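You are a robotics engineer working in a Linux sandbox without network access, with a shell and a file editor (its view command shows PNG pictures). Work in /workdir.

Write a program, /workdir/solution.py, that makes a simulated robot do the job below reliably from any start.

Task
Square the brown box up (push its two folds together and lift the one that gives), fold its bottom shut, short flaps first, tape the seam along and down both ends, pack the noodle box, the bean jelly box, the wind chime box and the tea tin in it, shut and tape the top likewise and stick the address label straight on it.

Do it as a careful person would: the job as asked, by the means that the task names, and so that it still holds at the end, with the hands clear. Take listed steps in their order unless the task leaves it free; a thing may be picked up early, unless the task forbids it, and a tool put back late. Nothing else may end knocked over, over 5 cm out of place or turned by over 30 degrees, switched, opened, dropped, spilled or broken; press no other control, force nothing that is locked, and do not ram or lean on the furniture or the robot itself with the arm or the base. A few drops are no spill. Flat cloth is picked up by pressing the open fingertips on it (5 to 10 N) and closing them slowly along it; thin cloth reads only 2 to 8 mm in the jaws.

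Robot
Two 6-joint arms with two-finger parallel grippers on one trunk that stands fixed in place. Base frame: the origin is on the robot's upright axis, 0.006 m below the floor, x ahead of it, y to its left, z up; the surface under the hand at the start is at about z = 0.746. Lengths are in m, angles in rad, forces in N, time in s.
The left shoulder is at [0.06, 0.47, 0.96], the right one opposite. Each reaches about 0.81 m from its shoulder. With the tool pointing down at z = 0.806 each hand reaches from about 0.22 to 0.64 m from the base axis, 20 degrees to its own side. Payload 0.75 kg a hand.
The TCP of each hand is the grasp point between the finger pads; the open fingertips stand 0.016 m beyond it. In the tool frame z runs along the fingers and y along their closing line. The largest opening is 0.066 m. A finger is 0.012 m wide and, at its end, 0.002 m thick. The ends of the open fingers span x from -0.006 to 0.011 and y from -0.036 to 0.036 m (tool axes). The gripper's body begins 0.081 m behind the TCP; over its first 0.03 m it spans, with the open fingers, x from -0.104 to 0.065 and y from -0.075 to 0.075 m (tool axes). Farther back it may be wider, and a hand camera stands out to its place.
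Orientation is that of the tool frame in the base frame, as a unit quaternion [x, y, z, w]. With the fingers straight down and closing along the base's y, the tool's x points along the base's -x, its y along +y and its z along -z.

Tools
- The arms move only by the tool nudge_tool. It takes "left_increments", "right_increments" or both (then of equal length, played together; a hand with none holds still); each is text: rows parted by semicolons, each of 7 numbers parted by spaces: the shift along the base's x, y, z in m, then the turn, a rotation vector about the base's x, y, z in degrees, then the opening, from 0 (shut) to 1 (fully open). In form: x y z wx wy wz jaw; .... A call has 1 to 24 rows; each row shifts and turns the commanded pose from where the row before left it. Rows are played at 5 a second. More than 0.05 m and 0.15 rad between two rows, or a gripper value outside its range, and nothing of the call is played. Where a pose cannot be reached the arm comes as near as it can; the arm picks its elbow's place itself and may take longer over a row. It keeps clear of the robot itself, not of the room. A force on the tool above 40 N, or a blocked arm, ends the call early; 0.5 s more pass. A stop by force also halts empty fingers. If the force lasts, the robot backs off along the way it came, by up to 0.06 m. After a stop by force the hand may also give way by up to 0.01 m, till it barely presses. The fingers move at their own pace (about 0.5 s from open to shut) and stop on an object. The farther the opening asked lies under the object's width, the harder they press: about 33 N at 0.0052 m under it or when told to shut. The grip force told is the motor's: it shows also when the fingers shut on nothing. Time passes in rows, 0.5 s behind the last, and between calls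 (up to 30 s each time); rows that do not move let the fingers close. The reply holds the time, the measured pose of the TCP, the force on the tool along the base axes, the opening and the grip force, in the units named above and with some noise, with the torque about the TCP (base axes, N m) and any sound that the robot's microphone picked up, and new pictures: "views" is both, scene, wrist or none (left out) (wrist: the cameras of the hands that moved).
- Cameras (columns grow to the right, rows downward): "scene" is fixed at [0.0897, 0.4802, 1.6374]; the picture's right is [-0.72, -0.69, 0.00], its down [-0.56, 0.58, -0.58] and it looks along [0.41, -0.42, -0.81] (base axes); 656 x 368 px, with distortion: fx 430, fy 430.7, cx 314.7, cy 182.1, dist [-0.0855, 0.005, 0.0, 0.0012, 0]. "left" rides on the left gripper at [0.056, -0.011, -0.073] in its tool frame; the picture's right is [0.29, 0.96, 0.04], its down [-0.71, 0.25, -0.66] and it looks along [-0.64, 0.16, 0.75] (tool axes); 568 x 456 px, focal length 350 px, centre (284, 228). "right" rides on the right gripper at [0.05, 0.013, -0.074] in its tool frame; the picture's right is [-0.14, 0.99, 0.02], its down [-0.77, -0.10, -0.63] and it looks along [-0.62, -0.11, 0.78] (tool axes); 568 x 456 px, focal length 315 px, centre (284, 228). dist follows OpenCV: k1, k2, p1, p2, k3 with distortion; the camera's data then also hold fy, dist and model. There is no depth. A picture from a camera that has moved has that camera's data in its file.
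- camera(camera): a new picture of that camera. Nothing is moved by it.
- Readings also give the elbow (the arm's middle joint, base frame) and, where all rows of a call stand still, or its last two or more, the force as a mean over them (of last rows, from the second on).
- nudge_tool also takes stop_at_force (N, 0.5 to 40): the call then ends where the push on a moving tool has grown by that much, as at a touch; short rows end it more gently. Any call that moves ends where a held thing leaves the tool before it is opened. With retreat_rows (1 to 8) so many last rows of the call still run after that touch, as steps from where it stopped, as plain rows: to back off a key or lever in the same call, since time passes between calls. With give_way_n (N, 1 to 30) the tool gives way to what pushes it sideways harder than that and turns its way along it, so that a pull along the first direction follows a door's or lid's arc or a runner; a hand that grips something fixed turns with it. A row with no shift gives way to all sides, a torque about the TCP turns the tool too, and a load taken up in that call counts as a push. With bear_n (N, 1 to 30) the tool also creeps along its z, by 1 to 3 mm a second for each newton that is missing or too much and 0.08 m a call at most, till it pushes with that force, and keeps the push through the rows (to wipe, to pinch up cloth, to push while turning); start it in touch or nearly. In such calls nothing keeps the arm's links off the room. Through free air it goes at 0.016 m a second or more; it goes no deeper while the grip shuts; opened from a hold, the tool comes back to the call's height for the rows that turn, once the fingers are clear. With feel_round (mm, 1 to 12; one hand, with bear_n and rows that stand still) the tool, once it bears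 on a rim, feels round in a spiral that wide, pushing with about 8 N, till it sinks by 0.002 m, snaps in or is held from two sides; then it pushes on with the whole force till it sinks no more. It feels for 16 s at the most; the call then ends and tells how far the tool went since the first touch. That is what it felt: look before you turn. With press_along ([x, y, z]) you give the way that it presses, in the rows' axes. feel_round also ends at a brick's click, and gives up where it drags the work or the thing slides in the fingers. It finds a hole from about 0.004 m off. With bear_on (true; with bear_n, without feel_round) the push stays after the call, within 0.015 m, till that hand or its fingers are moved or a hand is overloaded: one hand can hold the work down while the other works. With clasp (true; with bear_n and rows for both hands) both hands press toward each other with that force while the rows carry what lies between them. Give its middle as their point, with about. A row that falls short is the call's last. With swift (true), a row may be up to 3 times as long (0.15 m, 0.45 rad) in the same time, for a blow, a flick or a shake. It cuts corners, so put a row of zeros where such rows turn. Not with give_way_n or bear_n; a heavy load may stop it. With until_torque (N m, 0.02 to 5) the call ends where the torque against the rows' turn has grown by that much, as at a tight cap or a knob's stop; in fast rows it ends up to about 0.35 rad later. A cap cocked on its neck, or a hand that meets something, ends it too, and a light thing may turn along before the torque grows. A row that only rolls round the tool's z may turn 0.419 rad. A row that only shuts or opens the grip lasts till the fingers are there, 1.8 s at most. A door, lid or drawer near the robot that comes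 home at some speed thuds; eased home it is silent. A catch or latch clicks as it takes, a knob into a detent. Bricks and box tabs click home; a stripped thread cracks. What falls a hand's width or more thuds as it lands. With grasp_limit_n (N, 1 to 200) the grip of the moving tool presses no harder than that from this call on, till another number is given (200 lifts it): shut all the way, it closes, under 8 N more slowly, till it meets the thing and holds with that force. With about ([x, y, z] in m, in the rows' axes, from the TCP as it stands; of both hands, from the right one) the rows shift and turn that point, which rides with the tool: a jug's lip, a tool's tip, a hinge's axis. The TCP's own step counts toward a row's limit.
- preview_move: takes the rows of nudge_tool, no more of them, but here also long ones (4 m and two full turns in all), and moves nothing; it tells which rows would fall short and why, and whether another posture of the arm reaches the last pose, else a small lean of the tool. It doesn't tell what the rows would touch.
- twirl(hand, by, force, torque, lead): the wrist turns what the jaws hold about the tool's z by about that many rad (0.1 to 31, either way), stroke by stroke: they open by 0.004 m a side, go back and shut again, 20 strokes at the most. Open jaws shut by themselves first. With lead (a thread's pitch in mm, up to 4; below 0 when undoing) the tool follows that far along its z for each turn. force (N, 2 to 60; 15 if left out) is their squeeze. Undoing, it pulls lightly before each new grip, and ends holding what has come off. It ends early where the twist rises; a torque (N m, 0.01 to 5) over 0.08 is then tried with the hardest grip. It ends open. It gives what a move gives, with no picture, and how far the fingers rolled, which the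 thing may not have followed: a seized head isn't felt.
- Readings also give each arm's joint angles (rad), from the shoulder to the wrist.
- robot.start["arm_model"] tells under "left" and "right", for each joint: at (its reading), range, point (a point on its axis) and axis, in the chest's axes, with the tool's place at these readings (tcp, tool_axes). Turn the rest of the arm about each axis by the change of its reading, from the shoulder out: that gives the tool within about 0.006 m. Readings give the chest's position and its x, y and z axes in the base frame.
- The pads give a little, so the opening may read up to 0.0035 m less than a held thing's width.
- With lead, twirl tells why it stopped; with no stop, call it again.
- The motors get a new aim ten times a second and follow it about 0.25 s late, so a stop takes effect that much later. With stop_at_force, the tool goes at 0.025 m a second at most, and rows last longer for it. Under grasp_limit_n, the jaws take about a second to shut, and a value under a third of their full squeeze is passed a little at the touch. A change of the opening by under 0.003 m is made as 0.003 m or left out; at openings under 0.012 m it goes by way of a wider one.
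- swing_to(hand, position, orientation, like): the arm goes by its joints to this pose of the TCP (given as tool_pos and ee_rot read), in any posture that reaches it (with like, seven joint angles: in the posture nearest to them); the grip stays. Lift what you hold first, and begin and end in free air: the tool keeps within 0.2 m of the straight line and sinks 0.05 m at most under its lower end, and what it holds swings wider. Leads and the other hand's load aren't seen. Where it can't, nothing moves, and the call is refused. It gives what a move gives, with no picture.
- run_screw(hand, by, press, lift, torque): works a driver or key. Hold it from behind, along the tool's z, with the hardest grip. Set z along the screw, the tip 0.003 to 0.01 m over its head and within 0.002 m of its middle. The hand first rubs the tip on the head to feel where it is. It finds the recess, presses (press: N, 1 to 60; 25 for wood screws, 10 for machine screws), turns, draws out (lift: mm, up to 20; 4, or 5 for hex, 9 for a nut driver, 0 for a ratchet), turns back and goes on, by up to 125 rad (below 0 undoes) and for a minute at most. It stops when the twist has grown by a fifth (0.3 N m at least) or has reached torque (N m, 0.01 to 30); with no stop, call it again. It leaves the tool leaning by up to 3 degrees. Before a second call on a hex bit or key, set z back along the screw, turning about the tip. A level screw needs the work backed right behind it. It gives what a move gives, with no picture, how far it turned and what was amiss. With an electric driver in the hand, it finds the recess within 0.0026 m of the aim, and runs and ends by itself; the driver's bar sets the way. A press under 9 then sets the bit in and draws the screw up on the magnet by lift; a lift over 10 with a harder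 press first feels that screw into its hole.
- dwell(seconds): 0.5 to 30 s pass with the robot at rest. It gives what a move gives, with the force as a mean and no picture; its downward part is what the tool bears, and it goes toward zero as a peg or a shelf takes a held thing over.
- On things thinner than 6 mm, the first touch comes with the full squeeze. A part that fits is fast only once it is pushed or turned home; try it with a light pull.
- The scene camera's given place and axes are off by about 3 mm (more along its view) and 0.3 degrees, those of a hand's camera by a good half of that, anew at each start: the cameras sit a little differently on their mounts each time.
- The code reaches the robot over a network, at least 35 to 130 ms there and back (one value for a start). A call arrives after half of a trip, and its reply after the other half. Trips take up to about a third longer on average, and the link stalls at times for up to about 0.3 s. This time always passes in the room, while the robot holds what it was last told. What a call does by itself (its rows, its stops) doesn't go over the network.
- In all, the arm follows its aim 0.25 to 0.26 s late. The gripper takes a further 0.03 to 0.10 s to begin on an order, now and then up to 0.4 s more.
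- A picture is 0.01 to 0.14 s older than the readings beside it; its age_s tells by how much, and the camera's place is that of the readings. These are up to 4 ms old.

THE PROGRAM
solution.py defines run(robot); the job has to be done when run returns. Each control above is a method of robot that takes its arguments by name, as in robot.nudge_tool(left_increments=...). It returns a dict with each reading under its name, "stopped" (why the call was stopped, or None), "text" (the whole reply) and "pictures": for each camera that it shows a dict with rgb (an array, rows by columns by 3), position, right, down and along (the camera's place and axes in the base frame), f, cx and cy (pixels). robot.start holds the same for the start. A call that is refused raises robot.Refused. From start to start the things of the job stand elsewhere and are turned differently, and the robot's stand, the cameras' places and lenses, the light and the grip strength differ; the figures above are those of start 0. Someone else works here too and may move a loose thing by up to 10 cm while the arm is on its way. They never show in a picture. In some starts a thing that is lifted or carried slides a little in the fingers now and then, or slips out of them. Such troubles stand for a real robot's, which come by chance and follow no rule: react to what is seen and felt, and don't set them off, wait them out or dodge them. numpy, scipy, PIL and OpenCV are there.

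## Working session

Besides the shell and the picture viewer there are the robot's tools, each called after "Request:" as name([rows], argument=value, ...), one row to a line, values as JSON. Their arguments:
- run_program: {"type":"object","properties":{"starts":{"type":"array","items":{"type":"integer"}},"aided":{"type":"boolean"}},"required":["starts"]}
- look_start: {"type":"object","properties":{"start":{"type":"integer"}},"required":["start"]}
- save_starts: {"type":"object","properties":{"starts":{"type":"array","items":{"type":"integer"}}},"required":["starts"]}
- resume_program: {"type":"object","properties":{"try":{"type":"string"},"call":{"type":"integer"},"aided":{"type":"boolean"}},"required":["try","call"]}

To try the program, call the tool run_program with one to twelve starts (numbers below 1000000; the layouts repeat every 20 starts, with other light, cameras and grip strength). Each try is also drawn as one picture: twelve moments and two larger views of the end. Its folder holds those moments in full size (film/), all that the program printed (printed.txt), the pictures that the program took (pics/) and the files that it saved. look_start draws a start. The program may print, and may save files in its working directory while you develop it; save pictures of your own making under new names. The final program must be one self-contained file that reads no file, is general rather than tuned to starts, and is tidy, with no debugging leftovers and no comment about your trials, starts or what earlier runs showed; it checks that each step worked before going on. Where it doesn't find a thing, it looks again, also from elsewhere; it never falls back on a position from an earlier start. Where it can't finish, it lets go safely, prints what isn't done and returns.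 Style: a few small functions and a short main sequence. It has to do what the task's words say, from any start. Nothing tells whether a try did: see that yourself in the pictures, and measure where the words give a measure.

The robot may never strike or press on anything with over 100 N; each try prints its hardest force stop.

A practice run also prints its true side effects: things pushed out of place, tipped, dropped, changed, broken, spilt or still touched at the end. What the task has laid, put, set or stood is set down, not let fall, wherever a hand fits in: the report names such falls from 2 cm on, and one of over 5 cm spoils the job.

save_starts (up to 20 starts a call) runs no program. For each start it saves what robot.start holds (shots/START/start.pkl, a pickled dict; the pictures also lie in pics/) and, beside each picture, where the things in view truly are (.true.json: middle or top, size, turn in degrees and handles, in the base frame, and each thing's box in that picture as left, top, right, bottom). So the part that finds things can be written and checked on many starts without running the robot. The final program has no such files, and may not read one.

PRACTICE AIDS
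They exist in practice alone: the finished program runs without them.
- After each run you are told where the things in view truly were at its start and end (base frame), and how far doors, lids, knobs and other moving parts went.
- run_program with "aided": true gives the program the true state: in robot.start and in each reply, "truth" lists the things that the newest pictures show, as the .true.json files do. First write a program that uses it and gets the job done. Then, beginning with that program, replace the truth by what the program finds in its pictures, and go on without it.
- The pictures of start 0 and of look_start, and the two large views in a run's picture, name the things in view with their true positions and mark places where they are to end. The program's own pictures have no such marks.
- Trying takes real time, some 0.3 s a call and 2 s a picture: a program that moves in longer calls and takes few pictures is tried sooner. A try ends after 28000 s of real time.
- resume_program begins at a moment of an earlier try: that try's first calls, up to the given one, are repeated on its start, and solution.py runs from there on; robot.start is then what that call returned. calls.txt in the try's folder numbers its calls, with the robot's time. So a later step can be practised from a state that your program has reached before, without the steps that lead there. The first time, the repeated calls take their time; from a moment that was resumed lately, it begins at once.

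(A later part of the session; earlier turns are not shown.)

```bash
cd /workdir && cat src/g_box.py src/i_label.py
```

```text
# ---------------------------------------------------------------- squaring, turning and folding the box

ASTRIDE = 0.046  # the opening of a hand that holds both long flaps down
KEPT = 0.55  # the share of a bend that a crease keeps


def left_fold(bench):
    """The frame on the table under the left fold of the lying box, with x toward the right fold."""
    x, y, _ = apply(bench.box.wall(3), (0, -HALF[0], 0))
    return level(x, y, bench.table[2, 3], yaw_of(bench.box.T))


def to_right_fold(corner):
    return 2 * vec(HALF[0] + HALF[1] * cos(corner), 0, HALF[1] * sin(corner))


def tube(ground, corner):
    """The box as it lies with its left fold on that frame."""
    x, y, _ = apply(ground, to_right_fold(corner) / 2)
    return lying_carton(x, y, ground[2, 3], yaw_of(ground), corner)


def find_tube(bench, ground, corner):
    bench.box = tube(ground, corner)
    return bench.find_box(corner=15).corner


def squaring_place(bench):
    """Make room for bending the box square, and tell where its left fold is to lie for that."""
    places = [level(bench.work_spot[0], y, bench.table[2, 3], ACROSS) for y in np.linspace(0.1, 0, 11)]
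    place = max(places, key=lambda T: clearance(span(T, (-0.16, -0.06, 0), (0.36, 0.06, 0.03)).skin, bench.loose(TIN), 0.01))
    make_room(bench, skins(tube(place, 28).blocks()))
    return place


def is_awkward(bench):
    """Whether the flat box lies with a fold too far off, or too near to the label feeder."""
    ground = left_fold(bench)
    folds = ground[:3, 3], apply(ground, to_right_fold(2))
    return (max(norm((fold - arm.shoulder)[:2]) for fold, arm in zip(folds, bench.arms)) > 0.595
            or clearance(span(ground, (-0.11, -0.05, 0.04), (0, 0.05, 0.08)).skin, bench.things[LABEL].blocks()) < -0.012)


def draw_to(bench, place):
    """Draw the flat box along the table by its near flaps."""
    def on_card(arm, box, force, up, opening, bearing):
        x, y, _ = apply(box.T, (arm.sign * 0.165, 0, 0.105))
        T = grasp(level(x, y, place[2, 3] + 2 * CARD, yaw_of(box.T) - ACROSS + arm.sign * bearing), 5)
        return arm.pressing(T, -force * Z) if force else over(arm, T, up)

    way = under_way(bench, tube(place, 2), 0)
    make_room(bench, np.vstack([skins(box.blocks()) for box in way[1::2]]))
    stages = [(way[0], 0, ABOVE), (way[0], 0, 0.02), *((box, 9, 0) for box in way), (way[-1], 0, 0.02), (way[-1], 0, ABOVE)]
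    prepare(bench, dict.fromkeys(bench.arms, on_card), stages, opening=[0.03], bearing=(50, 25, 0))(stages, 0.05)
    find_tube(bench, place, 2)


def push_folds(bench, aim_up):
    """Push the right fold toward the left one, behind which the left hand stands, and lift it.

    The box gives only to a push right on the creases, so the hands first feel for the table. aim_up shifts the right hand's push.
    """
    def on_fold(arm, rise, force, out=0, up=0, *, opening, along, first_lean, back):
        leans, ups = ((first_lean, first_lean, 14, 30, 15), (aim_up, 0.006, *[0.012] * 3)) if arm is bench.right else \
            ((18, 18, 25, 35, 45), (-0.002, -0.002, 0, 0.008, 0.011))
        lean, higher = (np.interp(rise, (0, 4, 17, 35, 80), values) for values in (leans, ups))
        across = to_right_fold(flat + rise)
        point = across * (arm is bench.right) + (arm.sign * (out - 0.001), along, felt[arm] + higher + up)
        tool = tip_at(slid(rise) @ shift(point) @ turn(X, 0 if opening else back), (0, 0, 0),
                      (-arm.sign * sin(lean), 0, -cos(lean)), -arm.sign * Y)
        return arm.pressing(tool @ shift(0.005, 0, 0), -force * arm.sign * slid(rise)[:3, :3] @ unit(across))

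    def slid(rise):
        """The box is slid to its place as it opens."""
        return blend(ground, place, ramp(rise, 24, 80 - flat))

    def beside(up):
        return Each((0, 0, 0, up), (0, 0, 0.019, up - 0.008))

    def length():
        return apart(bench.left.at @ TIP, bench.right.at @ TIP)[0]

    place, felt = squaring_place(bench), dict.fromkeys(bench.arms, 0)
    ground, flat = left_fold(bench) @ shift(-0.009, 0, 0), max(bench.box.corner, 2)
    approach = [beside(ABOVE), beside(0.036)]
    squeeze = [Each((0, 0), (0, 0, 0.019)), Each((0, 0), (0, 1)), (0, 6), (4, 9), *[(4, 22)] * 5, (17, 11)]
    lift = [(rise, max(11 - rise / 8, 3)) for rise in np.linspace(24, 80 - flat, 9)]
    leave = [(80 - flat, 0, out, up) for out, up in ((0.02, 0.005), (0.04, 0.04), (0.04, ABOVE))]
    advance = prepare(bench, dict.fromkeys(bench.arms, on_fold), approach + squeeze + lift + leave, opening=[0.04, 0],
                      along=(0, -0.015, 0.015), first_lean=(8, 0), back=(0, 15, 30, 45))
    advance(approach)
    felt.update({arm: feel_table(bench, arm) - ground[2, 3] for arm in bench.arms})
    advance(squeeze[:3], 0.03)
    first_length = length()
    advance(squeeze[3:], 0.03)
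    print("gives", first_length - length())
    if not 0.0065 < first_length - length() < 0.025:
        advance([(17, 0, 0.02, 0.02), (17, 0, 0.02, ABOVE)], 0.04)
        return find_tube(bench, ground, flat)
    advance(lift, 0.05)
    bench.wait(8)
    advance(leave, 0.04)
    return find_tube(bench, slid(80), 40)


def overbend(bench):
    """Take the right fold between the fingertips and bring it well past square, since the card springs back."""
    def as_stop(arm, corner, out, force, away, opening, back):
        lean = min(corner, 102)
        slope, up = (np.interp(lean, (50, 85, 102), values) for values in ((58, 46, 27), (0.008, 0.016, 0.042)))
        wall = ground @ shift(0, 0, CARD) @ turn(Y, -lean)
        point = pose(apply(wall, (up, 0, CARD + 0.001)), ground[:3, :3]) @ turn(X, back)
        tool = tip_at(point, (-away, 0, 0), (cos(slope), 0, -sin(slope)), -Z) @ shift(0, 0, -out)
        return arm.pressing(raised(tool, away), -wall[:3, 2] * 4 * force * ramp(corner, first, 85))

    def on_fold(arm, corner, out, force, away, opening, back):
        slope = np.interp(corner, (40, 90, 170), (52, 45, 85))
        upper_tip = to_right_fold(corner) + (-np.interp(corner, (45, 85), (0.04, inset)), 0, 2 * CARD)
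        tool = tip_at(ground, upper_tip, (-cos(slope), 0, -sin(slope)), Z) @ shift(0, -width(corner, away) / 2, -out)
        push = -vec(np.interp(corner, (30, 80, 110, 125), (1, 6, 6, 2)), 0, np.interp(corner, (50, 85, 112, 128), (0, 6, 14, 9)))
        return arm.pressing(tool, ground[:3, :3] @ push * force)

    def width(corner, away):
        """Once the left hand is away, only the upper finger bears on the box."""
        return 0.06 if away > 0.1 else 2 * (inset * sin(max(corner, 90) / 2) + CARD * cos(max(corner, 90) / 2))

    ground, first, inset = left_fold(bench), bench.box.corner, 0.026
    approach = [(first, 0.06, 0, 0.1), (first, 0.02, 0, 0), (first, 0, 0, 0)]
    bend = [(corner, 0, 1, 0) for corner in np.linspace(first, 102, 7)[1:]] + [(114, 0, 1, 0.1)]
    press = [(corner, 0, 1, 0.15) for corner in (114, 122, 128, 134)]
    unbend = [(corner, 0, 0.2, 0.15) for corner in np.linspace(134, 87, 5)] + [(90, 0.05, 0, 0.15)]
    advance = prepare(bench, {bench.left: as_stop, bench.right: on_fold}, approach + bend + press + unbend, opening=[0], back=(0, 12, 24))
    bench.grip([bench.right], width(first, 0) + 0.012)
    advance(approach, 0.05)
    for stage in bend:
        bench.right.opening = width(*stage[::3])
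        with suppress(Missed):  # the fold may leave the fingertips
            advance([stage], 0.06)
    bench.grip([bench.right], width(*press[0][::3]))
    advance(press, 0.06)
    bench.wait(14)
    advance(unbend, 0.06)
    return find_tube(bench, ground, 85)


def square_up(bench):
    if bench.box.corner < 20 and is_awkward(bench):
        draw_to(bench, squaring_place(bench))
    if bench.box.corner < 20 and not any(push_folds(bench, aim_up) > 20 for aim_up in (-0.001, 0.001, -0.002, 0.002, 0, 0.003)):
        raise Trouble("the box does not open")
    if bench.box.corner < 83 and not any(overbend(bench) > 83 for _ in range(3)):
        raise Trouble("the box does not come square")


def on_work_spot(bench, yaw):
    return bench.box.at(level(*bench.work_spot, 0, yaw)).resting(bench.table[2, 3])


def under_way(bench, last, lift):
    """The box on its way to being like the given one."""
    box = bench.box
    return [Carton(blend(box.T, last.T, t), box.corner, box.upper + t * (last.upper - box.upper),
                   box.lower).resting(bench.table[2, 3] + lift) for t in np.linspace(0, 1, 8)]


def roll_box(bench, last):
    """Lift the box by its ends and roll its near side up. The fingertips hold only while they stand square to the card."""
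    def on_end(arm, carton, gap, up, opening, slant):
        point = arm.sign * (END + 0.001 + gap) * X + upward * (0, 0.035, 0.036 - 0.028 * sin(slant))
        back = upward * (0, sin(slant), cos(slant))
        tool = tip_at(carton.T, point, -arm.sign * X - 0.09 * back, np.cross(arm.sign * X, back))
        return raised(tool, up) if gap else arm.pressing(tool, -9 * arm.sign * carton.T[:3, 0])

    first = bench.box
    if first.T[2, :3] @ last.T[2, :3] > 0.9:
        return
    upward = np.round(first.T[2, :3] + last.T[2, :3])
    stages = [(first, 0.03, 0.07), (first, 0.018, 0), *[(first, 0, 0)] * 3, *((box, 0, 0) for box in under_way(bench, last, 0.024)),
              (last, 0, 0), (last, 0, 0), (last, 0.012, 0), (last, 0.025, 0.09)]
    advance = prepare(bench, dict.fromkeys(bench.arms, on_end), stages, opening=[0.056], slant=(0, 25, 50, 75))
    bench.box = last
    advance(stages)
    bench.find_box(corner=3, flaps=3)


def check_pinch(arms):
    if min(arm.width for arm in arms) < 0.0007:
        raise Missed("a flap is not in the fingers")


def take_by_flaps(bench, flaps, last, lift, **ranges):
    """Pinch a flap with each hand named, and bring the box and these flaps to where they are in the given box."""
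    def on_edge(arm, box, out, opening, lean, along, spin):
        point = (CARD / 2, along, FLAP - 0.022 + out)
        return tip_at(box.hinge(flaps[arm]), point, (0, -arm.sign * sin(lean), -cos(lean)), spin * X)

    first = bench.box
    rested = Carton(last.T, last.corner, first.upper + KEPT * (last.upper - first.upper), last.lower)
    carry = [(box, 0) for box in under_way(bench, last, lift) + [last]]
    advance = prepare(bench, dict.fromkeys(flaps, on_edge), [(first, 0.045)] + carry + [(rested, 0.045)], opening=[0.04],
                      spin=(1, -1), **ranges)
    advance([(first, 0)], 0.04)
    bench.grip(flaps, 0)
    check_pinch(flaps)
    bench.box = rested
    advance(carry, 0.06)
    bench.wait(6)
    check_pinch(flaps)
    advance([(rested, 0)], 0.06)
    bench.grip(flaps, 0.03)
    advance([(rested, 0.045)], 0.05)
    bench.find_box(corner=2, flaps=6)


def slide_box(bench, last):
    """Move the shut box on the table, with the open fingers astride two opposite corners."""
    def on_corner(arm, box, gap, up, opening, lean, back):
        corner = box.T @ level(arm.sign * END, -arm.sign * SIDE, TOP - 0.026 + up, 45 + 90 * arm.sign)
        return tip_at(corner @ shift(0.027 - gap, 0, 0) @ turn(X, -arm.sign * back), (0, 0, 0), (sin(lean), 0, -cos(lean)), Y)

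    first = bench.box
    stages = [(first, 0.02, 0.07), (first, 0.014, 0), *((box, 0, 0) for box in under_way(bench, last, 0)), (last, 0.014, 0), (last, 0.02, 0.07)]
    prepare(bench, dict.fromkeys(bench.arms, on_corner), stages, opening=[OPEN], lean=(25, 35), back=(0, 12, 24))(stages)
    bench.box = last
    bench.find_box()


def stand_up(bench):
    roll_box(bench, on_work_spot(bench, ACROSS))


def turn_aslant(bench):
    take_by_flaps(bench, {bench.left: 3}, on_work_spot(bench, ASLANT), 0, lean=(40, 45, 50, 35, 55), along=(-0.03, -0.05, 0))


def turn_across(bench):
    slide_box(bench, on_work_spot(bench, ACROSS + 5))


def lay_on_side(bench):
    """Roll the box onto its side. From here on its open end counts as the upper one."""
    x, y = bench.work_spot
    roll_box(bench, bench.box.at(level(max(x + 0.04, 0.47), y, 0, ACROSS) @ turn(X, -90)).resting(bench.table[2, 3]))
    bench.box = Carton(bench.box.T @ turn(X, 180), 180 - bench.box.corner, lower=bench.box.upper)


def set_upright(bench):
    """Roll the box onto its shut end by its short flaps, and bend these outward."""
    upright = on_work_spot(bench, ACROSS)
    upright.upper[SHORT] = -66
    take_by_flaps(bench, {bench.left: 2, bench.right: 0}, upright, 0.015, lean=(40, 35, 30, 25), along=[0])


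def flap_point(angle, face, depth, off):
    """Where the fingertips are when they push a flap in to that angle, in the frame of the rim under it.

    They lie so deep behind the flap's edge: along the flap, or along their own face where that leans farther in.
    """
    lean = max(angle, face)
    return (FLAP * vec(-sin(angle), 0, cos(angle)) - depth * vec(-sin(lean), 0, cos(lean))
            + (CARD + off) * vec(cos(lean), 0, sin(lean)))


def on_flap(arm, tool, wall, angle, force):
    """The aim for a hand that is to hold a flap at that angle against its spring."""
    return arm.pressing(tool, -force * wall[:3, :3] @ vec(cos(angle), 0, sin(angle)))


def by_the_edge(wall, arm, angle, off, opening):
    """The pose of a hand that presses a flap in, at first with the fingers' underside on its edge."""
    lean, depth = (np.interp(angle, (0, 30, 60, 85, 108, 135, 160), values)
                   for values in ((110, 102, 90, 72, 48, 26, 18), (-0.022, -0.02, -0.018, -0.012, 0.022, 0.033, 0.038)))
    tool = tip_at(wall, flap_point(angle, (166.5 - lean) * (depth < 0), depth, off + 0.004), (-sin(lean), 0, -cos(lean)), -Y)
    return on_flap(arm, tool, wall, max(angle, 56), 0 if off else 6)


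def from_behind(wall, arm, angle, off, deeper=0.0, *, opening):
    """The pose of a hand that stands behind a flap, pushes it in with both fingers and meanwhile slides aside."""
    lean = np.interp(angle, (-40, 0, 53, 130, 160), (20, 38, 35, 25, 18))
    point = flap_point(angle, 20 - lean, np.interp(angle, (90, 150), (0.024, 0.036)) + deeper, off + 0.002)
    tool = tip_at(wall, point + 0.055 * ramp(angle, 30, 66) * Y, (-sin(lean), 0, -cos(lean)), -Y)
    return on_flap(arm, tool, wall, angle, 0 if off else 4)


def from_beside(wall, arm, angle, off, deeper=0.0, *, opening, lean=33, more_lean=0, spin=1, roll=32, last_roll=0, narrower=0.0,
                along=(0.012, 0.012)):
    """The pose of a hand that leans along a flap, has it between the fingers and draws it in with the hinder one."""
    roll = np.interp(angle, (-40, 0, 55, 90), (last_roll, roll, roll, last_roll))
    lean += more_lean * ramp(angle, 70, 90)
    finger = wall @ shift(flap_point(angle, -roll, 0.023 + deeper, off + 0.002) + np.interp(angle, (40, 80), along) * Y) @ turn(Y, roll)
    tool = tip_at(finger, ((narrower - opening) / 2, 0, 0), (0, -sin(lean), -cos(lean)), spin * np.sign(lean) * X)
    return on_flap(arm, tool, wall, angle, 0 if off else 6)


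def sweep(first, last, off=0.0):
    return [(angle, off) for angle in np.linspace(first, last, int(abs(last - first) / 12) + 2)]


def by_turns(last):
    """Stages for folding two upright flaps against each other.

    Pushed at the same time, only the weaker one would fold, and the light box slide away. So at first each hand
    in turn waits near its crease, where its flap does not give.
    """
    folding = [(-8, 0.004, -0.005), (8, 0, -0.005), (26, 0, -0.005), (44, 0, -0.005), (16, 0.004, -0.005)]
    upright = [(0, 0.004, 0.018), *[(6, 0, 0.018)] * 3, (0, 0.004, 0.018)]
    leaning = [(16, 0.006, 0.036), *[(30, 0, 0.036)] * 3, (16, 0.006, 0.036)]
    return [*map(Each, upright + folding, folding + leaning), (16, 0.003)] + sweep(24, last)


def fold_short_flaps(bench):
    """Bend the short flaps of the empty box so far in that they stay level.

    They are pressed from above, which holds the box on the table. Pushed from the ends, it would shear.
    """
    for last in (148, 153, 158):
        hands = {arm: partial(by_the_edge, bench.box.rim(k)) for arm, k in zip(bench.arms, (2, 0))}
        first = max(bench.box.upper[SHORT].min() - 10, 0)
        advance = prepare(bench, hands, [(first, 0.03)] + sweep(first, last), opening=[OPEN])
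        advance([(first, 0.004)] + sweep(first, last), 0.05)
        bench.wait(9)
        advance(sweep(last, 90, 0.001) + [(90, 0.06)])
        bench.box.upper[SHORT] = 90
        if bench.find_box(corner=3, flaps=8).upper[SHORT].min() > 75:
            return
    raise Trouble("the short flaps do not stay down")


def on_long_flaps(bench):
    return {bench.left: partial(from_beside, bench.box.rim(1), more_lean=12),
            bench.right: partial(from_behind, bench.box.rim(3))}


def fold_long_flaps(bench):
    """Fold both long flaps together, and leave the left hand astride the seam."""
    hands = on_long_flaps(bench)
    advance = prepare(bench, hands, [(0, 0.012)] + by_turns(90), opening=[ASTRIDE])
    advance(by_turns(90))
    hold_seam(bench)


def hold_seam(bench):
    """Let the left hand, which has come to stand astride the seam, take over both long flaps."""
    hold_down(bench, on_long_flaps(bench)[bench.left](bench.left, 90, 1e-6, opening=ASTRIDE))
    bench.box.corner, bench.box.upper[:] = 91, 90
    bench.go(bench.right, raised(bench.right.aim @ shift(0, 0, -0.04), 0.02))
    bench.find_box(corner=2, flaps=3)


def hold_down(bench, T):
    """Bear on the shut flaps with the left hand, which should meet them at T."""
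    arm = bench.left
    bench.go(arm, arm.pressing(T, -13 * Z), speed=0.04)
    arm.busy = True
    print("hold", (inv(bench.box.T) @ arm.at @ TIP - inv(bench.box.T) @ T @ TIP)[:3, 3])
    if abs((arm.at @ TIP - T @ TIP)[2, 3]) > 0.009:
        raise Trouble("the flaps do not lie level")


def spread_flaps(bench):
    """Bend the long flaps outward, to make room for the hands."""
    hands = {arm: partial(from_beside, bench.box.rim(k) @ level(CARD, 0, 0, 180), along=(0, 0)) for arm, k in zip(bench.arms, LONG)}
    first = Each(*((min(-angle, 0), 0.012) for angle in bench.box.upper[LONG]))
    advance = prepare(bench, hands, [first] + by_turns(90), opening=[ASTRIDE], lean=(-25, -15, -35), roll=(0, -10, 10))
    advance(by_turns(90))
    bench.wait(8)
    advance(sweep(90, 35, 0.001))
    bench.box.upper[LONG] = -90 * KEPT
    if bench.find_box(flaps=8).upper.max() > -20:
        raise Trouble("the flaps do not stay open")


def places_in_box(bench, thing):
    """The flat boxes go one on the other at the near side, and the small things beside them.

    A thing comes down on one edge, a little tilted, which gives the hand more room or more reach.
    """
    def move(hold, half_turn):
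        return (bench.box.T @ level(x, y, floor + thing.size[1] / 2 * sin(abs(tilt)), yaw) @ turn(X, -tilt)
                @ turn(Z, half_turn) @ shift(thing.kind.hold(thing.size)))

    side, noodles, pile = bench.nearest_arm(thing.T).sign, bench.things[NOODLES], level(0.004, -0.025, 0, 0)
    if bench.box.holds(noodles):
        pile = inv(bench.box.T) @ noodles.T
    beside, on_pile = (pile[1, 3] + noodles.size[1] / 2 + HALF[1]) / 2, (*pile[:2, 3], wrap(yaw_of(pile), 180))
    x, y, yaw, tilt = {NOODLES: (*on_pile, 12), JELLY: (*on_pile, 8), CHIME: (side * 0.033, beside, 90, 3 - 3 * side),
                       TIN: (side * 0.052, beside, 90, 3 - 3 * side)}[thing.kind]
    floor = -HINGE[0] + noodles.size[2] * (thing.kind is JELLY)
    return [partial(move, half_turn=half_turn) for half_turn in (0, 180)]


def lay_out_goods(bench):
    """While the box is still flat, move the goods that could hardly be got at once it stands open."""
    flat = bench.box
    for kind in GOODS:
        bench.box = opened_box(bench)
        _, plan = way_to_move(bench, bench.things[kind], places_in_box(bench, bench.things[kind]))
        bench.box = flat
        if plan.cost > 1.3 or on_spot(bench, bench.things[kind]) > 0:
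            again(bench, set_aside, kind)


def pack(bench, kind):
    for last in (False, True):
        thing = bench.find(kind)
        arm, plan = way_to_move(bench, thing, places_in_box(bench, thing))
        if plan.cost < 1.6 or last:
            break
        set_aside(bench, kind)
    transfer(bench, kind, arm, plan)
    view = bench.look(arm, bench.things[kind].T[:3, 3], 0, 62, 0.33)
    bench.things[kind], share = bench.refine(bench.things[kind], [view], 0.001)
    if not bench.find_box(flaps=3).holds(bench.things[kind]) or share < 0.25:
        found, share = bench.locate(kind, bench.scan())
        if share > 0.5 and not bench.box.holds(found):
            bench.things[kind] = found
            raise Missed(f"the {kind.name} is not in the box")


def span_short_flaps(bench):
    """Fold the short flaps of the full box, and leave the left hand spanning the gap between them."""
    box, left, right = bench.box, bench.left, bench.right
    hands = {left: partial(from_beside, box.rim(2), lean=-20, spin=-1, last_roll=18, along=(-0.012, -0.045)),
             right: partial(from_beside, box.rim(0), lean=-30, roll=10, last_roll=5, narrower=OPEN - 0.04, along=(0.012, -0.008))}
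    first = box.upper[SHORT].mean()
    advance = prepare(bench, hands, [(first, 0.02)] + sweep(first - 8, 99), opening=[OPEN])
    bench.grip([right], 0.04)
    advance(sweep(first - 8, 99))
    bench.wait(5)
    spanning = shift(0.041 * box.T[:3, 0]) @ hands[left](left, 99, 1e-6, opening=OPEN)
    bench.go(left, left.pressing(spanning, -3 * Z), left.pressing(raised(spanning, -0.012), -9 * Z), speed=0.04)
    left.busy, box.upper[SHORT] = True, 90
    bench.go(right, raised(right.aim @ shift(0, 0, -0.05), 0.03), speed=0.06)


def shut_top(bench):
    """Fold the short flaps, then one long flap after the other; one hand always holds the box down."""
    box, left, right = bench.box, bench.left, bench.right
    if box.upper[LONG].max() < 10:
        span_short_flaps(bench)
    for arm, k in ((right, 3), (left, 1)):
        stages = sweep(box.upper[k] - 8, 90)
        prepare(bench, {arm: on_long_flaps(bench)[arm]}, [(box.upper[k], 0.015)] + stages, opening=[ASTRIDE])(stages)
        box.upper[k] = 90
        if arm is right:
            bench.go(right, right.pressing(right.aim, -9 * Z), speed=0.04)
        if arm is right and left.busy:
            bench.go(left, raised(left.aim, 0.04), raised(left.aim, 0.05) @ shift(0, 0, -0.05), speed=0.06)
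    hold_seam(bench)


# ---------------------------------------------------------------- the label

LABEL_PLACE = level(0, -0.039, TOP, -90)  # on the near flap, along the seam, as the leaflet shows


def on_label(sheet, y, z, pitch, spin):
    """The left hand at the near end of a label, with one finger over it and one under it."""
    return tip_at(sheet, (0, y, z), (0, cos(pitch), -sin(pitch)), spin * Z)


def way_to_label(bench):
    def way_of(opening, pitch, spin):
        sheet = bench.things[LABEL].T @ SHEET.T
        return [on_label(sheet, y, z, pitch, spin) for y, z in ((-0.08, 0.075), (-0.075, 0.01), (-0.043, -0.002), (-0.06, 0.02), (-0.1, 0.11))]

    return bench.left.choose(way_of, bench.room() + bench.carton() + bench.loose(LABEL), opening=[0.033], pitch=(25, 32, 40), spin=(1, -1))


def take_label(bench):
    bench.find(LABEL)
    arm, plan = bench.left, way_to_label(bench)
    bench.reach(arm, plan)
    bench.go(arm, plan.way[1])
    bench.settle(arm)
    bench.go(arm, plan.way[2], speed=0.04)
    bench.grip([arm], 0)
    bench.go(arm, *plan.way[3:], speed=0.05)
    return plan.choice["spin"]


def label_error(bench, place, slope):
    """How the label lies against its place, with its far end on the box and its near end raised by about that slope."""
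    def sheet(values):
        far_end = shift(SHEET.size * Y / 2)
        return [SHEET._replace(T=place @ level(*values[:2], 0.01 * sin(slope), values[2]) @ far_end @ turn(X, -values[3]) @ inv(far_end))]

    for side in (15, -15):
        view = bench.look(bench.right, place[:3, 3], side, 60, 0.3)
        result = fit([view], sheet, vec(0, 0, 0, slope), vec(0.012, 0.012, 10, 0.1 + slope / 10), LABEL.colour, [view.hidden()],
                     (40, 20, 10, 5, 3))
        if result.share > 0.35:
            return level(*result.values[:2], 0, result.values[2])
    raise Missed("the label is not seen over the box")


def offer_label(bench, place):
    """Bring the label's far end down on its place. The result gives the hand's pose at a point along the label."""
    def hand(y, z):
        return on_label(aim, y, z, 30, spin)

    arm, spin, aim = bench.left, take_label(bench), place
    stages = (-0.05, 0.13), (-0.021, 0.07), (-0.023, 0.055), (-0.03, 0.04), (-0.035, 0.025)
    bench.reach(arm, arm.choose(lambda opening: [hand(*stage) for stage in stages], [], opening=[0]))
    for _ in range(3):
        bench.go(arm, *(hand(*stage) for stage in stages[1:]), speed=0.04)
        error = label_error(bench, place, 18)
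        if max(np.abs(vec(*error[:2, 3], yaw_of(error))) / (0.005, 0.012, 2)) < 1:
            return hand
        bench.go(arm, hand(*stages[1]), speed=0.04)
        aim = aim @ inv(error)
    raise Trouble("the label does not come straight")


def stick_label(bench):
    """Hold the label's far end down, draw the fingers off its near end, and press it on all over."""
    def dab(x, y):
        T = tip_at(place, (x, y, 0), (-sin(30), 0, -cos(30)), -Y)
        return [raised(T, 0.012), T, right.pressing(T, -7 * Z)]

    left, right = bench.arms
    if way_to_label(bench).cost > 1:
        slide_box(bench, bench.box.at(shift(0, -0.09, 0) @ bench.box.T))
    place = bench.box.T @ LABEL_PLACE
    hand = again(bench, offer_label, place)
    above, *down = dab(0, 0.04)
    bench.reach(right, right.choose(lambda opening: [raised(above, 0.05), *down], [], opening=[0]))
    bench.go(right, *down, speed=0.04)
    bench.grip([left], 0.013)
    bench.go(left, hand(-0.047, 0.027), hand(-0.072, 0.03), hand(-0.14, 0.09), speed=0.04)
    for y, x in itertools.product(np.linspace(0.044, -0.044, 5), (-0.02, 0.02)):
        bench.go(right, raised(right.at, 0.01), *dab(x, y), speed=0.05)
    bench.go(right, raised(right.at, 0.05))
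    if abs(yaw_of(label_error(bench, bench.find_box().T @ LABEL_PLACE, 0))) > 5:
        raise Trouble("the label is not straight")
```

```bash
cd /workdir && sed -n 285,345p src/b_arm.py && cat dev/t62.py && cat dev/ed.py && cat mk.sh build.sh lg.sh st.sh && ls runs | tail -8
```

```text
        return self.right if arm is self.left else self.left

    def call(self, control, arms=(), **arguments):
        """Use one of the robot's controls, which moves the given arms."""
        try:
            reply = getattr(self.robot, control)(**arguments)
        except self.robot.Refused as refusal:
            raise Trouble(f"the robot refused a move: {refusal}")
        for arm in self.arms:
            arm.read(reply)
        self.heard += re.findall(r"\w+", "".join(re.findall(r"heard:(.*)", reply["text"])))
        if reply["stopped"] or "out of reach" in reply["text"] and "grasp_limit_n" not in arguments:
            for arm in self.arms if reply["stopped"] else arms:
                arm.lose_track()
            kind = Missed if "left the tool" in reply["text"] else OutOfReach if "out of reach" in reply["text"] else Blocked
            raise kind(f"a move was cut short: {reply['stopped'] or 'out of reach'}")
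        return reply

    def wait(self, seconds):
        self.call("dwell", seconds=seconds)

    def swing(self, arm, q):
        """Go to q through free air; this also makes the commanded pose known."""
        arm.command, arm.lost = arm.step_to(q), False
        self.call("swing_to", [arm], hand=arm.name, position=arm.command[:3, 3].tolist(),
                  orientation=Rotation.from_matrix(arm.command[:3, :3]).as_quat().tolist(),
                  like=np.insert(q - arm.offset, 2, 0).tolist())

    def play(self, paths, **options):
        """Follow joint paths, one for each arm that moves; the shorter path waits at its end."""
        rows = {arm: [] for arm in paths}
        for arm, path in paths.items():
            if arm.lost:
                self.swing(arm, path[0])
        for k in range(max(map(len, paths.values()))):
            targets = {arm: arm.step_to(path[min(k, len(path) - 1)]) for arm, path in paths.items()}
            parts = max(int(max(apart(arm.command, T) / (0.048, 0.145))) + 1 for arm, T in targets.items())
            for arm, T in targets.items():
                way = [blend(arm.command, T, part / parts) for part in range(parts + 1)]
                rows[arm] += [row_text(A, B, arm.opening) for A, B in zip(way, way[1:])]
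                arm.command = T
        count = len(next(iter(rows.values())))
        for chunk in np.array_split(np.arange(count), (count + 23) // 24):
            texts = {arm.name + "_increments": ";".join(rows[arm][k] for k in chunk) for arm in paths}
            self.call("nudge_tool", paths, **texts, **options)

    def move(self, ways, speed=0.1):
        """Go along straight lines through the given poses, the arms keeping in step."""
        paths = {arm: [arm.goal] for arm in ways}
        for targets in zip(*ways.values()):
            legs = {arm: (arm.fk(paths[arm][-1]), T) for arm, T in zip(ways, targets)}
            parts = max(int(max(apart(*leg) / (speed / 5, min(speed * 1.4, 0.13)))) + 1 for leg in legs.values())
            for (arm, leg), k in itertools.product(legs.items(), range(parts)):
                paths[arm].append(arm.ik(blend(*leg, (k + 1) / parts), paths[arm][-1]))
                if np.abs(paths[arm][-1] - paths[arm][-2]).max() > 0.7:
                    raise Trouble(f"the {arm.name} wrist would flip")
        self.play({arm: path[1:] for arm, path in paths.items()})

    def go(self, arm, *way, speed=0.1):
        self.move({arm: way}, speed)

import sys,time; sys.path.insert(0,'/workdir/dev')
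from data import *
run=sys.argv[1]; V=[]
for n in sys.argv[2:]:
    r,views,_,b=unpickle(f'/workdir/runs/{run}/fit_{n}_tape.pkl'); V+=views
near=b.things[GUN]
for W in (V[:2],V[2:4],V[4:6],V):
    t0=time.time(); t,s=b.locate_leaning(near,W); print(len(W),apply(t.T,(0,0,.029)).round(3),'%.0f tilt %.0f share %.2f'%(yaw_of(t.T),np.degrees(np.arccos(t.T[2,2])),s),'%.1fs'%(time.time()-t0))
sheet([draw(v,[k.corners for k in t.body()]) for v in V],3,.7)
def edit(p,*pairs):
    import glob; p=p if '/' in p else glob.glob('/workdir/src/'+p+'*.py')[0]
    s=open(p).read()
    for a,b in zip(pairs[::2],pairs[1::2]):
        if isinstance(a,tuple): i=s.index(a[0]); j=s.index(a[1],i) if a[1] else len(s); s=s[:i]+b+s[j:]; continue
        assert s.count(a)==1,(s.count(a),a)
        s=s.replace(a,b)
    open(p,'w').write(s)
#!/bin/bash
# mk.sh LASTSTEP 'extra python' : writes solution.py
cd /workdir; { head -n -1 dev/main_runner.py; echo "import tr"; echo "$2"; echo "run=runner(steps,'${1:-gun}')"; } > solution.py
#!/bin/bash
# the real, self-contained program
cd /workdir; cat src/*.py | grep -v '^ *print(\("\|np\)' > solution.py; python3 -c "import ast;ast.parse(open('solution.py').read())"; wc -l solution.py
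f () 
{ 
    tr -s ' ' < runs/$1/log.txt | sed 's/\[ /[/g' | awk '/# [0-9]* heard/{sub(/.*heard: /,""); h=h" "$0; next} {print $0 (h?" <"h">":""); h=""}' | grep -v '^ # ' | cut -c1-${W:-170}
}
f $1
#!/bin/bash
# status of each start in a run
cd /workdir; N=${1:-$(ls runs | tail -1 | cut -c1-3)}
for d in $(ls -dv runs/${N}_*); do echo "== $(basename $d) $(grep CKPT $d/log.txt | tail -1 | cut -d' ' -f2,4,5) $(grep -o 'heard.*' $d/log.txt | grep -o '[a-z]*' | grep -v 'heard\|rip' | sort | uniq -c | tr -s ' \n' ' ') !$(grep -c '^  !' $d/log.txt)"
grep -v '^  # \|^  > \[' $d/log.txt | grep -m${M:-2} -B${T:-2} '^RETRY\|^FAIL' | tr -s ' ' | sed 's/a move was cut short: //; s/(the readings are from after the stop)//; s/\[ /[/g' | cut -c1-${W:-230}; grep ^FAIL $d/log.txt | cut -c1-100; done
169_start54
169_start58
170_start60
170_start61
170_start62
170_start63
170_start65
170_start66
```

```bash
cd /workdir && cat dev/tr.py dev/lab.py | head -260; tail -9 tmp/d100.txt | cut -c1-200; grep -c FAIL tmp/d100.txt
```

```text
"""Wraps the program's functions so that they log against the truth."""
import sys,time; sys.path.insert(0,'/workdir/dev')
import lab; from lab import *
TRUE={'noodle box':('noodle box',90,180),'bean jelly box':('bean jelly box',90,180),'wind chime box':('wind chime box',0,90),'tea tin':('tea tin',0,1e-3),'tape gun':('red tape gun',0,360),'address label':('address label',0,360)}
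def wrapm(owner,name):
    def deco(f):
        old=getattr(owner,name); setattr(owner,name,lambda *a,**k:f(old,*a,**k))
    return deco
def off(b,t):
    n,dy,per=TRUE[t.kind.name]; tr=b.robot.truth.get(n)
    return f"{n.split()[-2]} {np.r_[(t.T[:2,3]-tr['centre'][:2])*1e3,wrap(yaw_of(t.T)-tr['yaw']-dy,per)].round().astype(int)}" if tr else n
def short(c): return ' '.join(f"{k[:4]}={v:.3g}" if np.isscalar(v) else '' for k,v in (c or {}).items())
LAST={}
lab.print=lambda *a,**k: print(*a,**k) if k else log('  >',*[np.round(x,4) if isinstance(x,(float,np.ndarray)) else x for x in a])
@wrapm(lab,'fit')
def _(old,views,blocks_of,guess,doubt,colour,hidden,*a,**k):
    r=old(views,blocks_of,guess,doubt,colour,hidden,*a,**k); LAST.setdefault('fits',[]).append((r,views,blocks_of(r.values),hidden)); return r
def keep(b,tag):
    F=LAST.pop('fits',[])
    if F: r,views,blocks,hidden=max(F,key=lambda f:f[0].share); dump((r,[strip(v) for v in views],blocks,b),'fit_%03d_%s.pkl'%(b.robot.n,tag))
    return [int(f[0].share*100) for f in F]
def strip(v):
    w=View.__new__(View); w.__dict__={k:x for k,x in v.__dict__.items() if k not in('rgb','tint','lightness')}; return w
@wrapm(Bench,'locate')
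def _(old,b,kind,views,near=None,**k):
    LAST.pop('fits',0); t,s=old(b,kind,views,near,**k); log('  locate',off(b,t),'%.2f'%s,'near' if near else '')
    if near or s<.6: keep(b,kind.name.split()[-2])
    return t,s
@wrapm(Bench,'calibrate')
def _(old,b,views):
    r=old(b,views); from data import true_flatbox
    if b.robot.truth: log('  cal',((r.values[:4]-true_flatbox(b.robot.truth))*(1e3,1e3,1e3,1)).round(1),'%.2f'%r.share)
    dump(([strip(v) for v in views],b,b.robot.truth),'scan.pkl'); keep(b,'cal'); return r
@wrapm(Bench,'find_box')
def _(old,b,*a,**k):
    LAST.pop('fits',0); before=b.box
    try: return old(b,*a,**k)
    finally:
        s=f"  box {keep(b,'box')} moved {((b.box.T-before.T)[:2,3]*1e3).round()} {wrap(yaw_of(b.box.T)-yaw_of(before.T)):.0f} c={b.box.corner:.0f} {b.box.upper.round().astype(int)}"
        if b.robot.truth:
            T,c=true_box(b.robot); s+=f" err {((b.box.T-T)[:3,3]*1e3).round()} {wrap(yaw_of(b.box.T)-yaw_of(T),180):.1f} "+flaps_txt(b.robot.truth)
        log(s)
def flaps_txt(T):
    g=lambda n:'%.0f'%T[n]['now'] if n in T else '?'
    return 'c='+g('brown box left wall')+''.join(f" {e[0]}["+' '.join(g(f'brown box {w} {e} flap') for w in('right','back','left','front'))+']' for e in('bottom','top'))
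@wrapm(Motion,'call')
def _(old,m,control,arms=(),**k):
    try: return old(m,control,arms,**k)
    except Trouble as e: log('  !',m.robot.n,str(e)[:150]); raise
PERSIST=True
def logged(step,b):
    try: step(b)
    except Trouble as e: log('RETRY',b.robot.n,repr(e)[:100],'>'.join(f'{x.name}:{x.lineno}' for x in traceback.extract_tb(e.__traceback__) if '/src/' in x.filename)); raise
@wrapm(lab,'tape_seam')
def _(old,b):
    save(b,'shut2' if b.box.lower.min()>45 else 'shut1'); old(b)
@wrapm(lab,'overbend')
def _(old,b,*a):
    save(b,'pushed'); return old(b,*a)
def runner(steps,last=None):
    @guard
    def run(robot):
        if robot.start['clock']<.01:
            spy=Spy(robot); spy.truth={t['name']:t for t in robot.start.get('truth',[])}; b=Bench(spy); todo=list(steps)
        else:
            b,name=load(robot); name=dict(pushed='lay',long='shut1',see='bottom',flip='turn2').get(name,name)
            if name in('shut1','shut2'):
                lab.tape_seam(b); name='bottom' if name=='shut1' else 'top'; save(b,name)
                if name==last: return
            todo=list(steps)[list(steps).index(name)+1:]
        for name in todo:
            persist(b,partial(logged,steps[name])) if PERSIST else steps[name](b)
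            save(b,name)
            if name=='gun': withdraw(b)
            if name==last: break
    return run
@wrapm(Bench,'reach')
def _(old,b,arm,plan):
    if plan.cost>float(os.environ.get('MIN',.7)) or VERBOSE and plan.cost and plan.way and len(plan.way)>1: log(f'  plan {arm.name} {plan.cost:.2f}',short(plan.choice),why(b,arm,plan))
    return old(b,arm,plan)
VERBOSE=False
def why(b,arm,plan):
    if plan.q is None or not plan.way or plan.cost<.3: return ''
    Q=list(itertools.accumulate(plan.way[1:], lambda near, T: arm.ik(T, near), initial=plan.q)); k=int(np.argmax([arm.strain(q) for q in Q]))
    G=[clearance(arm.hand_points(T,plan.opening),b.room()+[k for k in b.loose() if min(k.gaps(np.array([apply(W,TIP[:3,3]) for W in plan.way])))>0]) for T in plan.way]
    C=[clearance(apply(T,(lambda p:p[p[:,2]<-.03])(hand_skin(round(plan.opening,3)))),b.carton()) for T in plan.way]
    return f"(card {min(C)*1e3:.0f}@{np.argmin(C)} strain {arm.strain(Q[k]):.2f}@{k}/{len(Q)} d={norm(arm.links(Q[k])[1]-arm.shoulder):.3f} q={Q[k].round(1)}; gap {min(G)*1e3:.0f}@{np.argmin(G)})"
@wrapm(Bench,'refine')
def _(old,b,thing,views,*a):
    if a: LAST.pop('fits',0)
    t,s=old(b,thing,views,*a)
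    if a: log('  close',off(b,t),'z%.0f'%((t.T[2,3]-b.robot.truth.get(TRUE[t.kind.name][0],{}).get('foot_top_z',[0])[0])*1e3),keep(b,'close'),'change',((t.T-thing.T)[:2,3]*1e3).round(1))
    return t,s
@wrapm(lab,'slide_gun')
def _(old,b,points):
    T=b.things[GUN].T; log('  slide gun'); old(b,points); log('  by',(b.things[GUN].T-T)[:2,3])
@wrapm(lab,'set_aside')
def _(old,b,k,*r):
    log('  aside' if r else '  bring',k.name[:9],b.things[k].T[:2,3].round(2)); old(b,k,*r); log('  to',b.things[k].T[:2,3].round(2))
@wrapm(lab,'check_gun')
def _(old,b,**k):
    LAST.pop('fits',0)
    try: old(b,**k)
    finally:
        if 'fits' in LAST:
            r=max((f[0] for f in LAST['fits']),key=lambda r:r.share); log('  hold',keep(b,'hold'),(r.values*([1e3]*3+[57.3]*3)).round(1))
TRACE={}   # every, cams, upto: split slow moves and log after each part
def tipof(a,T=BASE): return (apply(inv(T)@a.at,TIP[:3,3])*1e3).round().astype(int)
@wrapm(Motion,'move')
def _(old,m,ways,speed=.1):
    n=len(next(iter(ways.values())))
    if not TRACE or speed>=.1: return old(m,ways,speed)
    k=TRACE.get('every',1)
    for i in range(0,n,k):
        old(m,{a:w[i:i+k] for a,w in ways.items()},speed); r=m.call('dwell',seconds=.5)
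        T,c=true_box(m.robot,TRACE.get('cams',('scene',)))
        if 'show' in TRACE: log(f'   {min(i+k,n)}/{n} #{m.robot.n}',TRACE['show'](m,T,c,r))
        else: log(f'   {min(i+k,n)}/{n} #{m.robot.n}',flaps_txt(m.robot.truth),T[:3,3].round(3),'%.0f'%yaw_of(T),T[2,:3].round(2),*[f"{a.name[0]}{err(a).round().astype(int)}{np.round(r[a.name+'_contact_force']).astype(int)}" for a in ways])
        TRACE['upto']=TRACE.get('upto',99)-1
        if TRACE['upto']<=0: raise Trouble('trace over')
def show_tape(m,T,c,r):
    T=T@turn(X,180*(T[2,2]<0)); R=m.right; t=m.robot.truth['red tape gun']; H=R.at@inv(grasp(hold_on(Thing(GUN,BASE,GUN.size),180),0)); v=np.subtract(t['centre'],t['handles'][0])@H[:3,:3]
    tw=np.degrees(np.arctan2(v[1],v[0]))-9.5; dr=np.degrees(v[2]/.095); G=pose(t['centre'],H[:3,:3])@turn(Y,-dr)@turn(Z,tw); P=apply(inv(T)@G,ROLLER.T[:3,3]-(0,0,.029))
    M=apply(inv(m.box.T)@R.at@R.held.T,ROLLER.T[:3,3]); sl=apply(inv(H),apply(G,GUN.hold(0)-(0,0,.029))+(m.box.T-T)[:3,3])-GUN.hold(0)
    I=lambda v:np.round(np.multiply(v,1e3)).astype(int)
    return f"rol {I(P-(0,0,TOP))} mod {I(M-P)} slid {I(sl)} tw {tw:.0f} dr {dr:.0f} tilt {t['tilt']} w {R.width*1e3:.1f} sq {R.squeeze:.0f} tq {np.dot(r['right_torque'],R.at[:3,2]):.2f} box {I((inv(m.box.T)@T)[:3,3])} {wrap(yaw_of(T)-yaw_of(m.box.T),180):.0f} up {T[2,:2].round(2)} L {tipof(m.left,m.box.T)}"
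class Done(Exception): pass
def until_prepared(f):
    def step(b):
        old=lab.prepare
        def new(*a,**k): old(*a,**k); raise Done
        lab.prepare=new
        try: f(b)
        except Done: pass
        finally: lab.prepare=old
    return step
def show_fold(m,T,c,r):
    I=lambda v:np.round(np.multiply(v,1e3),1); z=m.robot.truth['noodle box']['foot_top_z'][0]; F=apply(T,[s*vec(.115+.08*cos(c),.08*sin(c),0) for s in(-1,1)]); G=turn(Z,-yaw_of(T))[:3,:3]
    return f"c={c:.1f} fold {F[0,:2].round(3)} z {I(F[:,2]-z)} tips-fold "+' '.join(f"{I(G@(apply(a.at,(-.002,0,.016))-f))} e{err(a).round()}" for a,f in zip(m.arms,F))+f" F {[round(r[a.name+'_contact_force'][1]) for a in m.arms]} tilt {T[2,2]:.2f}"
Motion.heard=[]; Bench.gun_place=None; Bench.gun_home=BASE; Arm.busy=False; Arm.held=None
@wrapm(lab,'label_error')
def _(old,b,place,slope):
    LAST.pop('fits',0); E=BASE
    try: E=old(b,place,slope); return E
    finally:
        s=f"  label {keep(b,'label')} {(E[:2,3]*1e3).round()} {yaw_of(E):.1f}"
        if b.robot.truth:
            T,c=true_box(b.robot); T=T@turn(X,180*(T[2,2]<0)); t=b.robot.truth['address label']
            s+=f" true {(apply(inv(T@LABEL_PLACE),t['centre'])*1e3).round()} {wrap(t['yaw']-yaw_of(T@LABEL_PLACE)):.1f} tilt {t['tilt']} {t['foot_top_z']}"
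        log(s)
def after_prepare(nth=1,**opts):
    old=lab.prepare; n=[0]
    def new(*a,**k):
        TRACE.clear(); r=old(*a,**k); n[0]+=1
        if n[0]>=nth: TRACE.update(opts)
        return r
    lab.prepare=new
@wrapm(Arm,'route')
def _(old,a,q,blocks,tight=False):
    if tight: log('  tight',a.name,'>'.join(x.name for x in traceback.extract_stack() if '/src/' in x.filename and 'b_arm' not in x.filename and x.name not in('reach','persist')))
    return old(a,q,blocks,tight)
@wrapm(lab,'note_gun_moved')
def _(old,b,before):
    old(b,before); log('  gun home',(b.gun_home[:2,3]*1e3).round(),'%.0f'%yaw_of(b.gun_home))
"""Development helpers: loads src/*.py into this namespace, logs, truth."""
import glob, pickle, sys, traceback
for _f in sorted(glob.glob('/workdir/src/*.py')):
    exec(compile(open(_f).read(), _f, 'exec'))
np.set_printoptions(precision=3, suppress=True, linewidth=200)
_log = None; DRY = False
def log(*a):
    global _log
    if _log is None: _log = open('log.txt', 'a')
    print(*a, file=_log, flush=True)
STD = ('clock','left_','right_','chest','left joints','right joints')
class Spy:
    """Counts calls and logs anything unusual in replies."""
    def __init__(s, robot, n=0): s._r = robot; s.n = n; s.start = robot.start; s.Refused = robot.Refused; s.truth = {}
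    def __getattr__(s, name):
        def call(**kw):
            s.n += 1
            r = getattr(s._r, name)(**kw)
            extra = [l for l in r['text'].split('\n') if not l.startswith(STD+('stops so far',)) and l != 'taken']
            if 'left_torque' in r: print(s.n,r['clock'],*[v for a in('left','right') for k in('_joint angles','_contact_force','_torque') for v in r[a+k]],file=open('readings.txt','a'))
            if extra: log('  #', s.n, *extra)
            if r['pictures'] and 'truth' in r: s.fresh = {t['name']: t for t in r['truth']}; s.truth.update(s.fresh)
            return r
        return call
def box_state(spy, cams=('scene',)):
    T = {}
    for c in cams: spy.camera(camera=c); T.update(spy.fresh)
    s = ' '.join(''.join(w[0] for w in n.split()[2:]) + '=%.0f' % t['now'] for n, t in sorted(T.items(), key=lambda k: k[0].split()[::-1]) if 'now' in t)
    b = T.get('brown box'); i = T.get('brown box inside')
    return f"[{spy.n}] {s} | " + (f"{b['centre']} {b['yaw']} {b['tilt']}" if b else '') + (f" in {i['top']} {i['yaw']}" if i else '')
def err(arm): return ((arm.at - arm.aim)[:3, 3] * 1000).round(1)
def ortho(v, T, xr, yr, res=0.0004, grid=0.02):
    """Picture resampled on the xy plane of pose T, x to the right and y up, with a grid."""
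    xs = np.arange(*xr, res); ys = np.arange(*yr, res)[::-1]
    G = np.stack([*np.meshgrid(xs, ys), np.zeros((len(ys), len(xs)))], -1)
    im = np.nan_to_num(v.sample(v.project(apply(T, G)))).astype(np.uint8)[..., ::-1].copy()
    if grid:
        o = im.copy()
        for g in np.arange(np.ceil(xr[0]/grid), xr[1]/grid) * grid:
            c = int((g - xr[0]) / res); cv2.line(o, (c, 0), (c, len(ys)), (0, 255, 0) if abs(g) > 1e-6 else (0, 0, 255))
        for g in np.arange(np.ceil(yr[0]/grid), yr[1]/grid) * grid:
            r = int((ys[0] - g) / res); cv2.line(o, (0, r), (len(xs), r), (0, 255, 0) if abs(g) > 1e-6 else (0, 0, 255))
        im = cv2.addWeighted(im, 0.7, o, 0.3, 0)
        for g in np.arange(np.ceil(xr[0]/grid), xr[1]/grid) * grid: cv2.putText(im, '%d' % round(g*1000), (int((g - xr[0]) / res) + 1, 10), 0, 0.35, (0, 0, 255))
        for g in np.arange(np.ceil(yr[0]/grid), yr[1]/grid) * grid: cv2.putText(im, '%d' % round(g*1000), (1, int((ys[0] - g) / res) - 1), 0, 0.35, (0, 0, 255))
    return im
import os
KINDS={k.name:k for k in (NOODLES,JELLY,CHIME,TIN,GUN,LABEL)}
class _P(pickle.Pickler):
    def persistent_id(s,o): return o.name if isinstance(o,Kind) else 'robot' if isinstance(o,Spy) else None
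def unpickle(f,spy=None):
    u=pickle.Unpickler(open(f,'rb')); u.persistent_load=lambda n:KINDS.get(n,spy); return u.load()
def dump(o,f): _P(open(f,'wb')).dump(o)
def save(b, name):
    """Checkpoint: resume with resume_program(try, call=n)."""
    spy = b.robot; r = b.call('dwell',seconds=0.5)
    print(name, os.path.basename(os.getcwd()), spy.n, key(r), file=open('/workdir/ckpt/index.txt', 'a'))
    dump((b, spy.n, spy.truth, name), '/workdir/ckpt/%s.pkl' % key(r))
    log('CKPT', name, os.path.basename(os.getcwd()), spy.n, 't=%.0f'%r['clock'])
def key(r): return '%.1f_%.4f_%.4f_%.4f' % (r['clock'], sum(r['left_tool_pos']), sum(r['right_tool_pos']), sum(r['left_joint angles'])+sum(r['right_joint angles']))
def load(robot):
    k = vec(*map(float, key(robot.start).split('_')))
    f = min(glob.glob('/workdir/ckpt/*.pkl'), key=lambda f: norm((vec(*map(float, os.path.basename(f)[:-4].split('_'))) - k) * (0.0001, 1, 1, .3)))
    spy=Spy(robot); b, spy.n, spy.truth, name = unpickle(f,spy)
    if norm(k-vec(*map(float, os.path.basename(f)[:-4].split('_'))))>.01: log('loaded', f, key(robot.start))
    for a in b.arms: a.read(robot.start)
    return b, name
def guard(f):
    def run(robot):
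        try: f(robot)
        except Exception as e: log('FAIL',repr(e)[:200],'>'.join(f'{x.name}:{x.lineno}' for x in traceback.extract_tb(e.__traceback__) if '/src/' in x.filename or not isinstance(e,Trouble)))
    return run
def thing(spy,name):
    t=spy.truth.get(name,{}); return {k:t[k] for k in ('centre','yaw','tilt','handles','size') if k in t}
ROLLER0=vec(.1415,-.0505,.029)
def true_gun_in_hand(spy,R):
    """tool pose in the gun frame"""
    spy.camera(camera='right'); t=spy.truth['red tape gun']; c,h=apply(inv(R.at),[t['centre'],t['handles'][0]])
    x=unit((c-h)*(1,0,1)); T=pose((c[0],0.017,c[2]),np.column_stack([x,Y,np.cross(x,Y)]))@shift(0,0,-.029)
    return inv(T)
def true_flat(spy,name,cam='scene'):
    spy.camera(camera=cam); t=spy.truth[name]; return level(*t['centre'][:2],t['foot_top_z'][0],t['yaw'])
def true_box(spy,cams=('scene',)):
    """frame: x left->right wall, y front->back, z toward the bottom flaps; returns T, a"""
    T={}
    for c in dict.fromkeys(cams+('left','right')):
        if c in cams or sum('brown box' in n for n in T)<5: spy.camera(camera=c); T.update(spy.fresh)
    if sum('brown box' in n for n in T)<3: return BASE,np.nan
    walls={k:T['brown box %s wall'%k] for k in ('left','right','back') if 'brown box %s wall'%k in T}
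    a=np.mean([180-w['now'] if k=='back' else w['now'] for k,w in walls.items()]) if walls else 90
    s=vec(cos(a),sin(a),0); n=vec(sin(a),-cos(a),0)
    mid={'front':-.08*s-.002*Y,'back':.08*s+.002*Y,'left':-.115*X-.002*n,'right':.115*X+.002*n}
    P=[(mid['front'],T['brown box']['centre'])] if 'brown box' in T else []
    P+=[(mid[k],w['centre']) for k,w in walls.items()]
    for k in mid:
        for e,sg in (('bottom',1),('top',-1)):
148 t=970 cpu=60 edge 0.30 | [bottom] | gun home [0. 0.] -0 | [chime] | plan left 0.84 open=0.066 spin=0 pitc=10 roll=0 alon=0  (card 8@4 strain 0.86@3/5 d=0.565 q=[ 1.   0.9  0.9 -0.2  1.3  1.9]; gap
149 t=902 cpu=51 edge 0.25 | [bottom] | gun home [0. 0.] 0 | [top] | gun home [0. 0.] 0
150 t=967 cpu=60 edge 0.36 | [bottom] | gun home [ 0. -0.] 0 | [noodles] | plan left 0.91 open=0.0645 spin=0 pitc=25 roll=0 alon=0  (card 6@4 strain 0.73@3/5 d=0.554 q=[0.9 0.9 1.  0.1 0.7 0.2]; gap 3
151 t=871 cpu=47 edge 0.27 | [bottom] | gun home [0. 0.] -0 | [top] | gun home [0. 0.] -0
152 t=12 cpu=11 edge 0.25 | bring bean jell [0.61 0.08] | plan left inf | FAIL [lay] the left hand has no room or no reach @lay_out_goods>again>set_aside>transfer>take>reach
153 t=959 cpu=46 edge 0.30 | [square] | gun home [-3. 29.] -10 | gun home [ 0. 42.] -20 | [bottom] | gun home [-5. 45.] -15 | [chime] | plan left 0.73 open=0.066 spin=0 pitc=10 roll=0 alon=0  (card 9@
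154 t=925 cpu=52 edge 0.32 | [bottom] | gun home [0. 0.] 0 | [chime] | plan left 0.96 open=0.066 spin=0 pitc=10 roll=0 alon=0  (card 8@4 strain 0.94@3/5 d=0.570 q=[ 0.9  0.9  0.9 -0.2  1.3  1.9]; gap 
155 t=951 cpu=58 edge 0.34 | [bottom] | gun home [ 34. -20.] -10 | gun home [ 34. -20.] -10 | [noodles] | plan left 0.93 open=0.0614 spin=0 pitc=20 roll=0 alon=0  (card 7@4 strain 0.88@3/5 d=0.566 q=[
156 t=897 cpu=61 edge 0.21 | [bottom] | gun home [-2.  3.] 5 | [tin] | plan left 1.33 open=0.0604 spin=0 pitc=0 roll=0 alon=0  (card 1@4 strain 0.41@3/5 d=0.530 q=[ 0.9  0.7  1.2 -0.   1.1  1.8]; gap 
5
```

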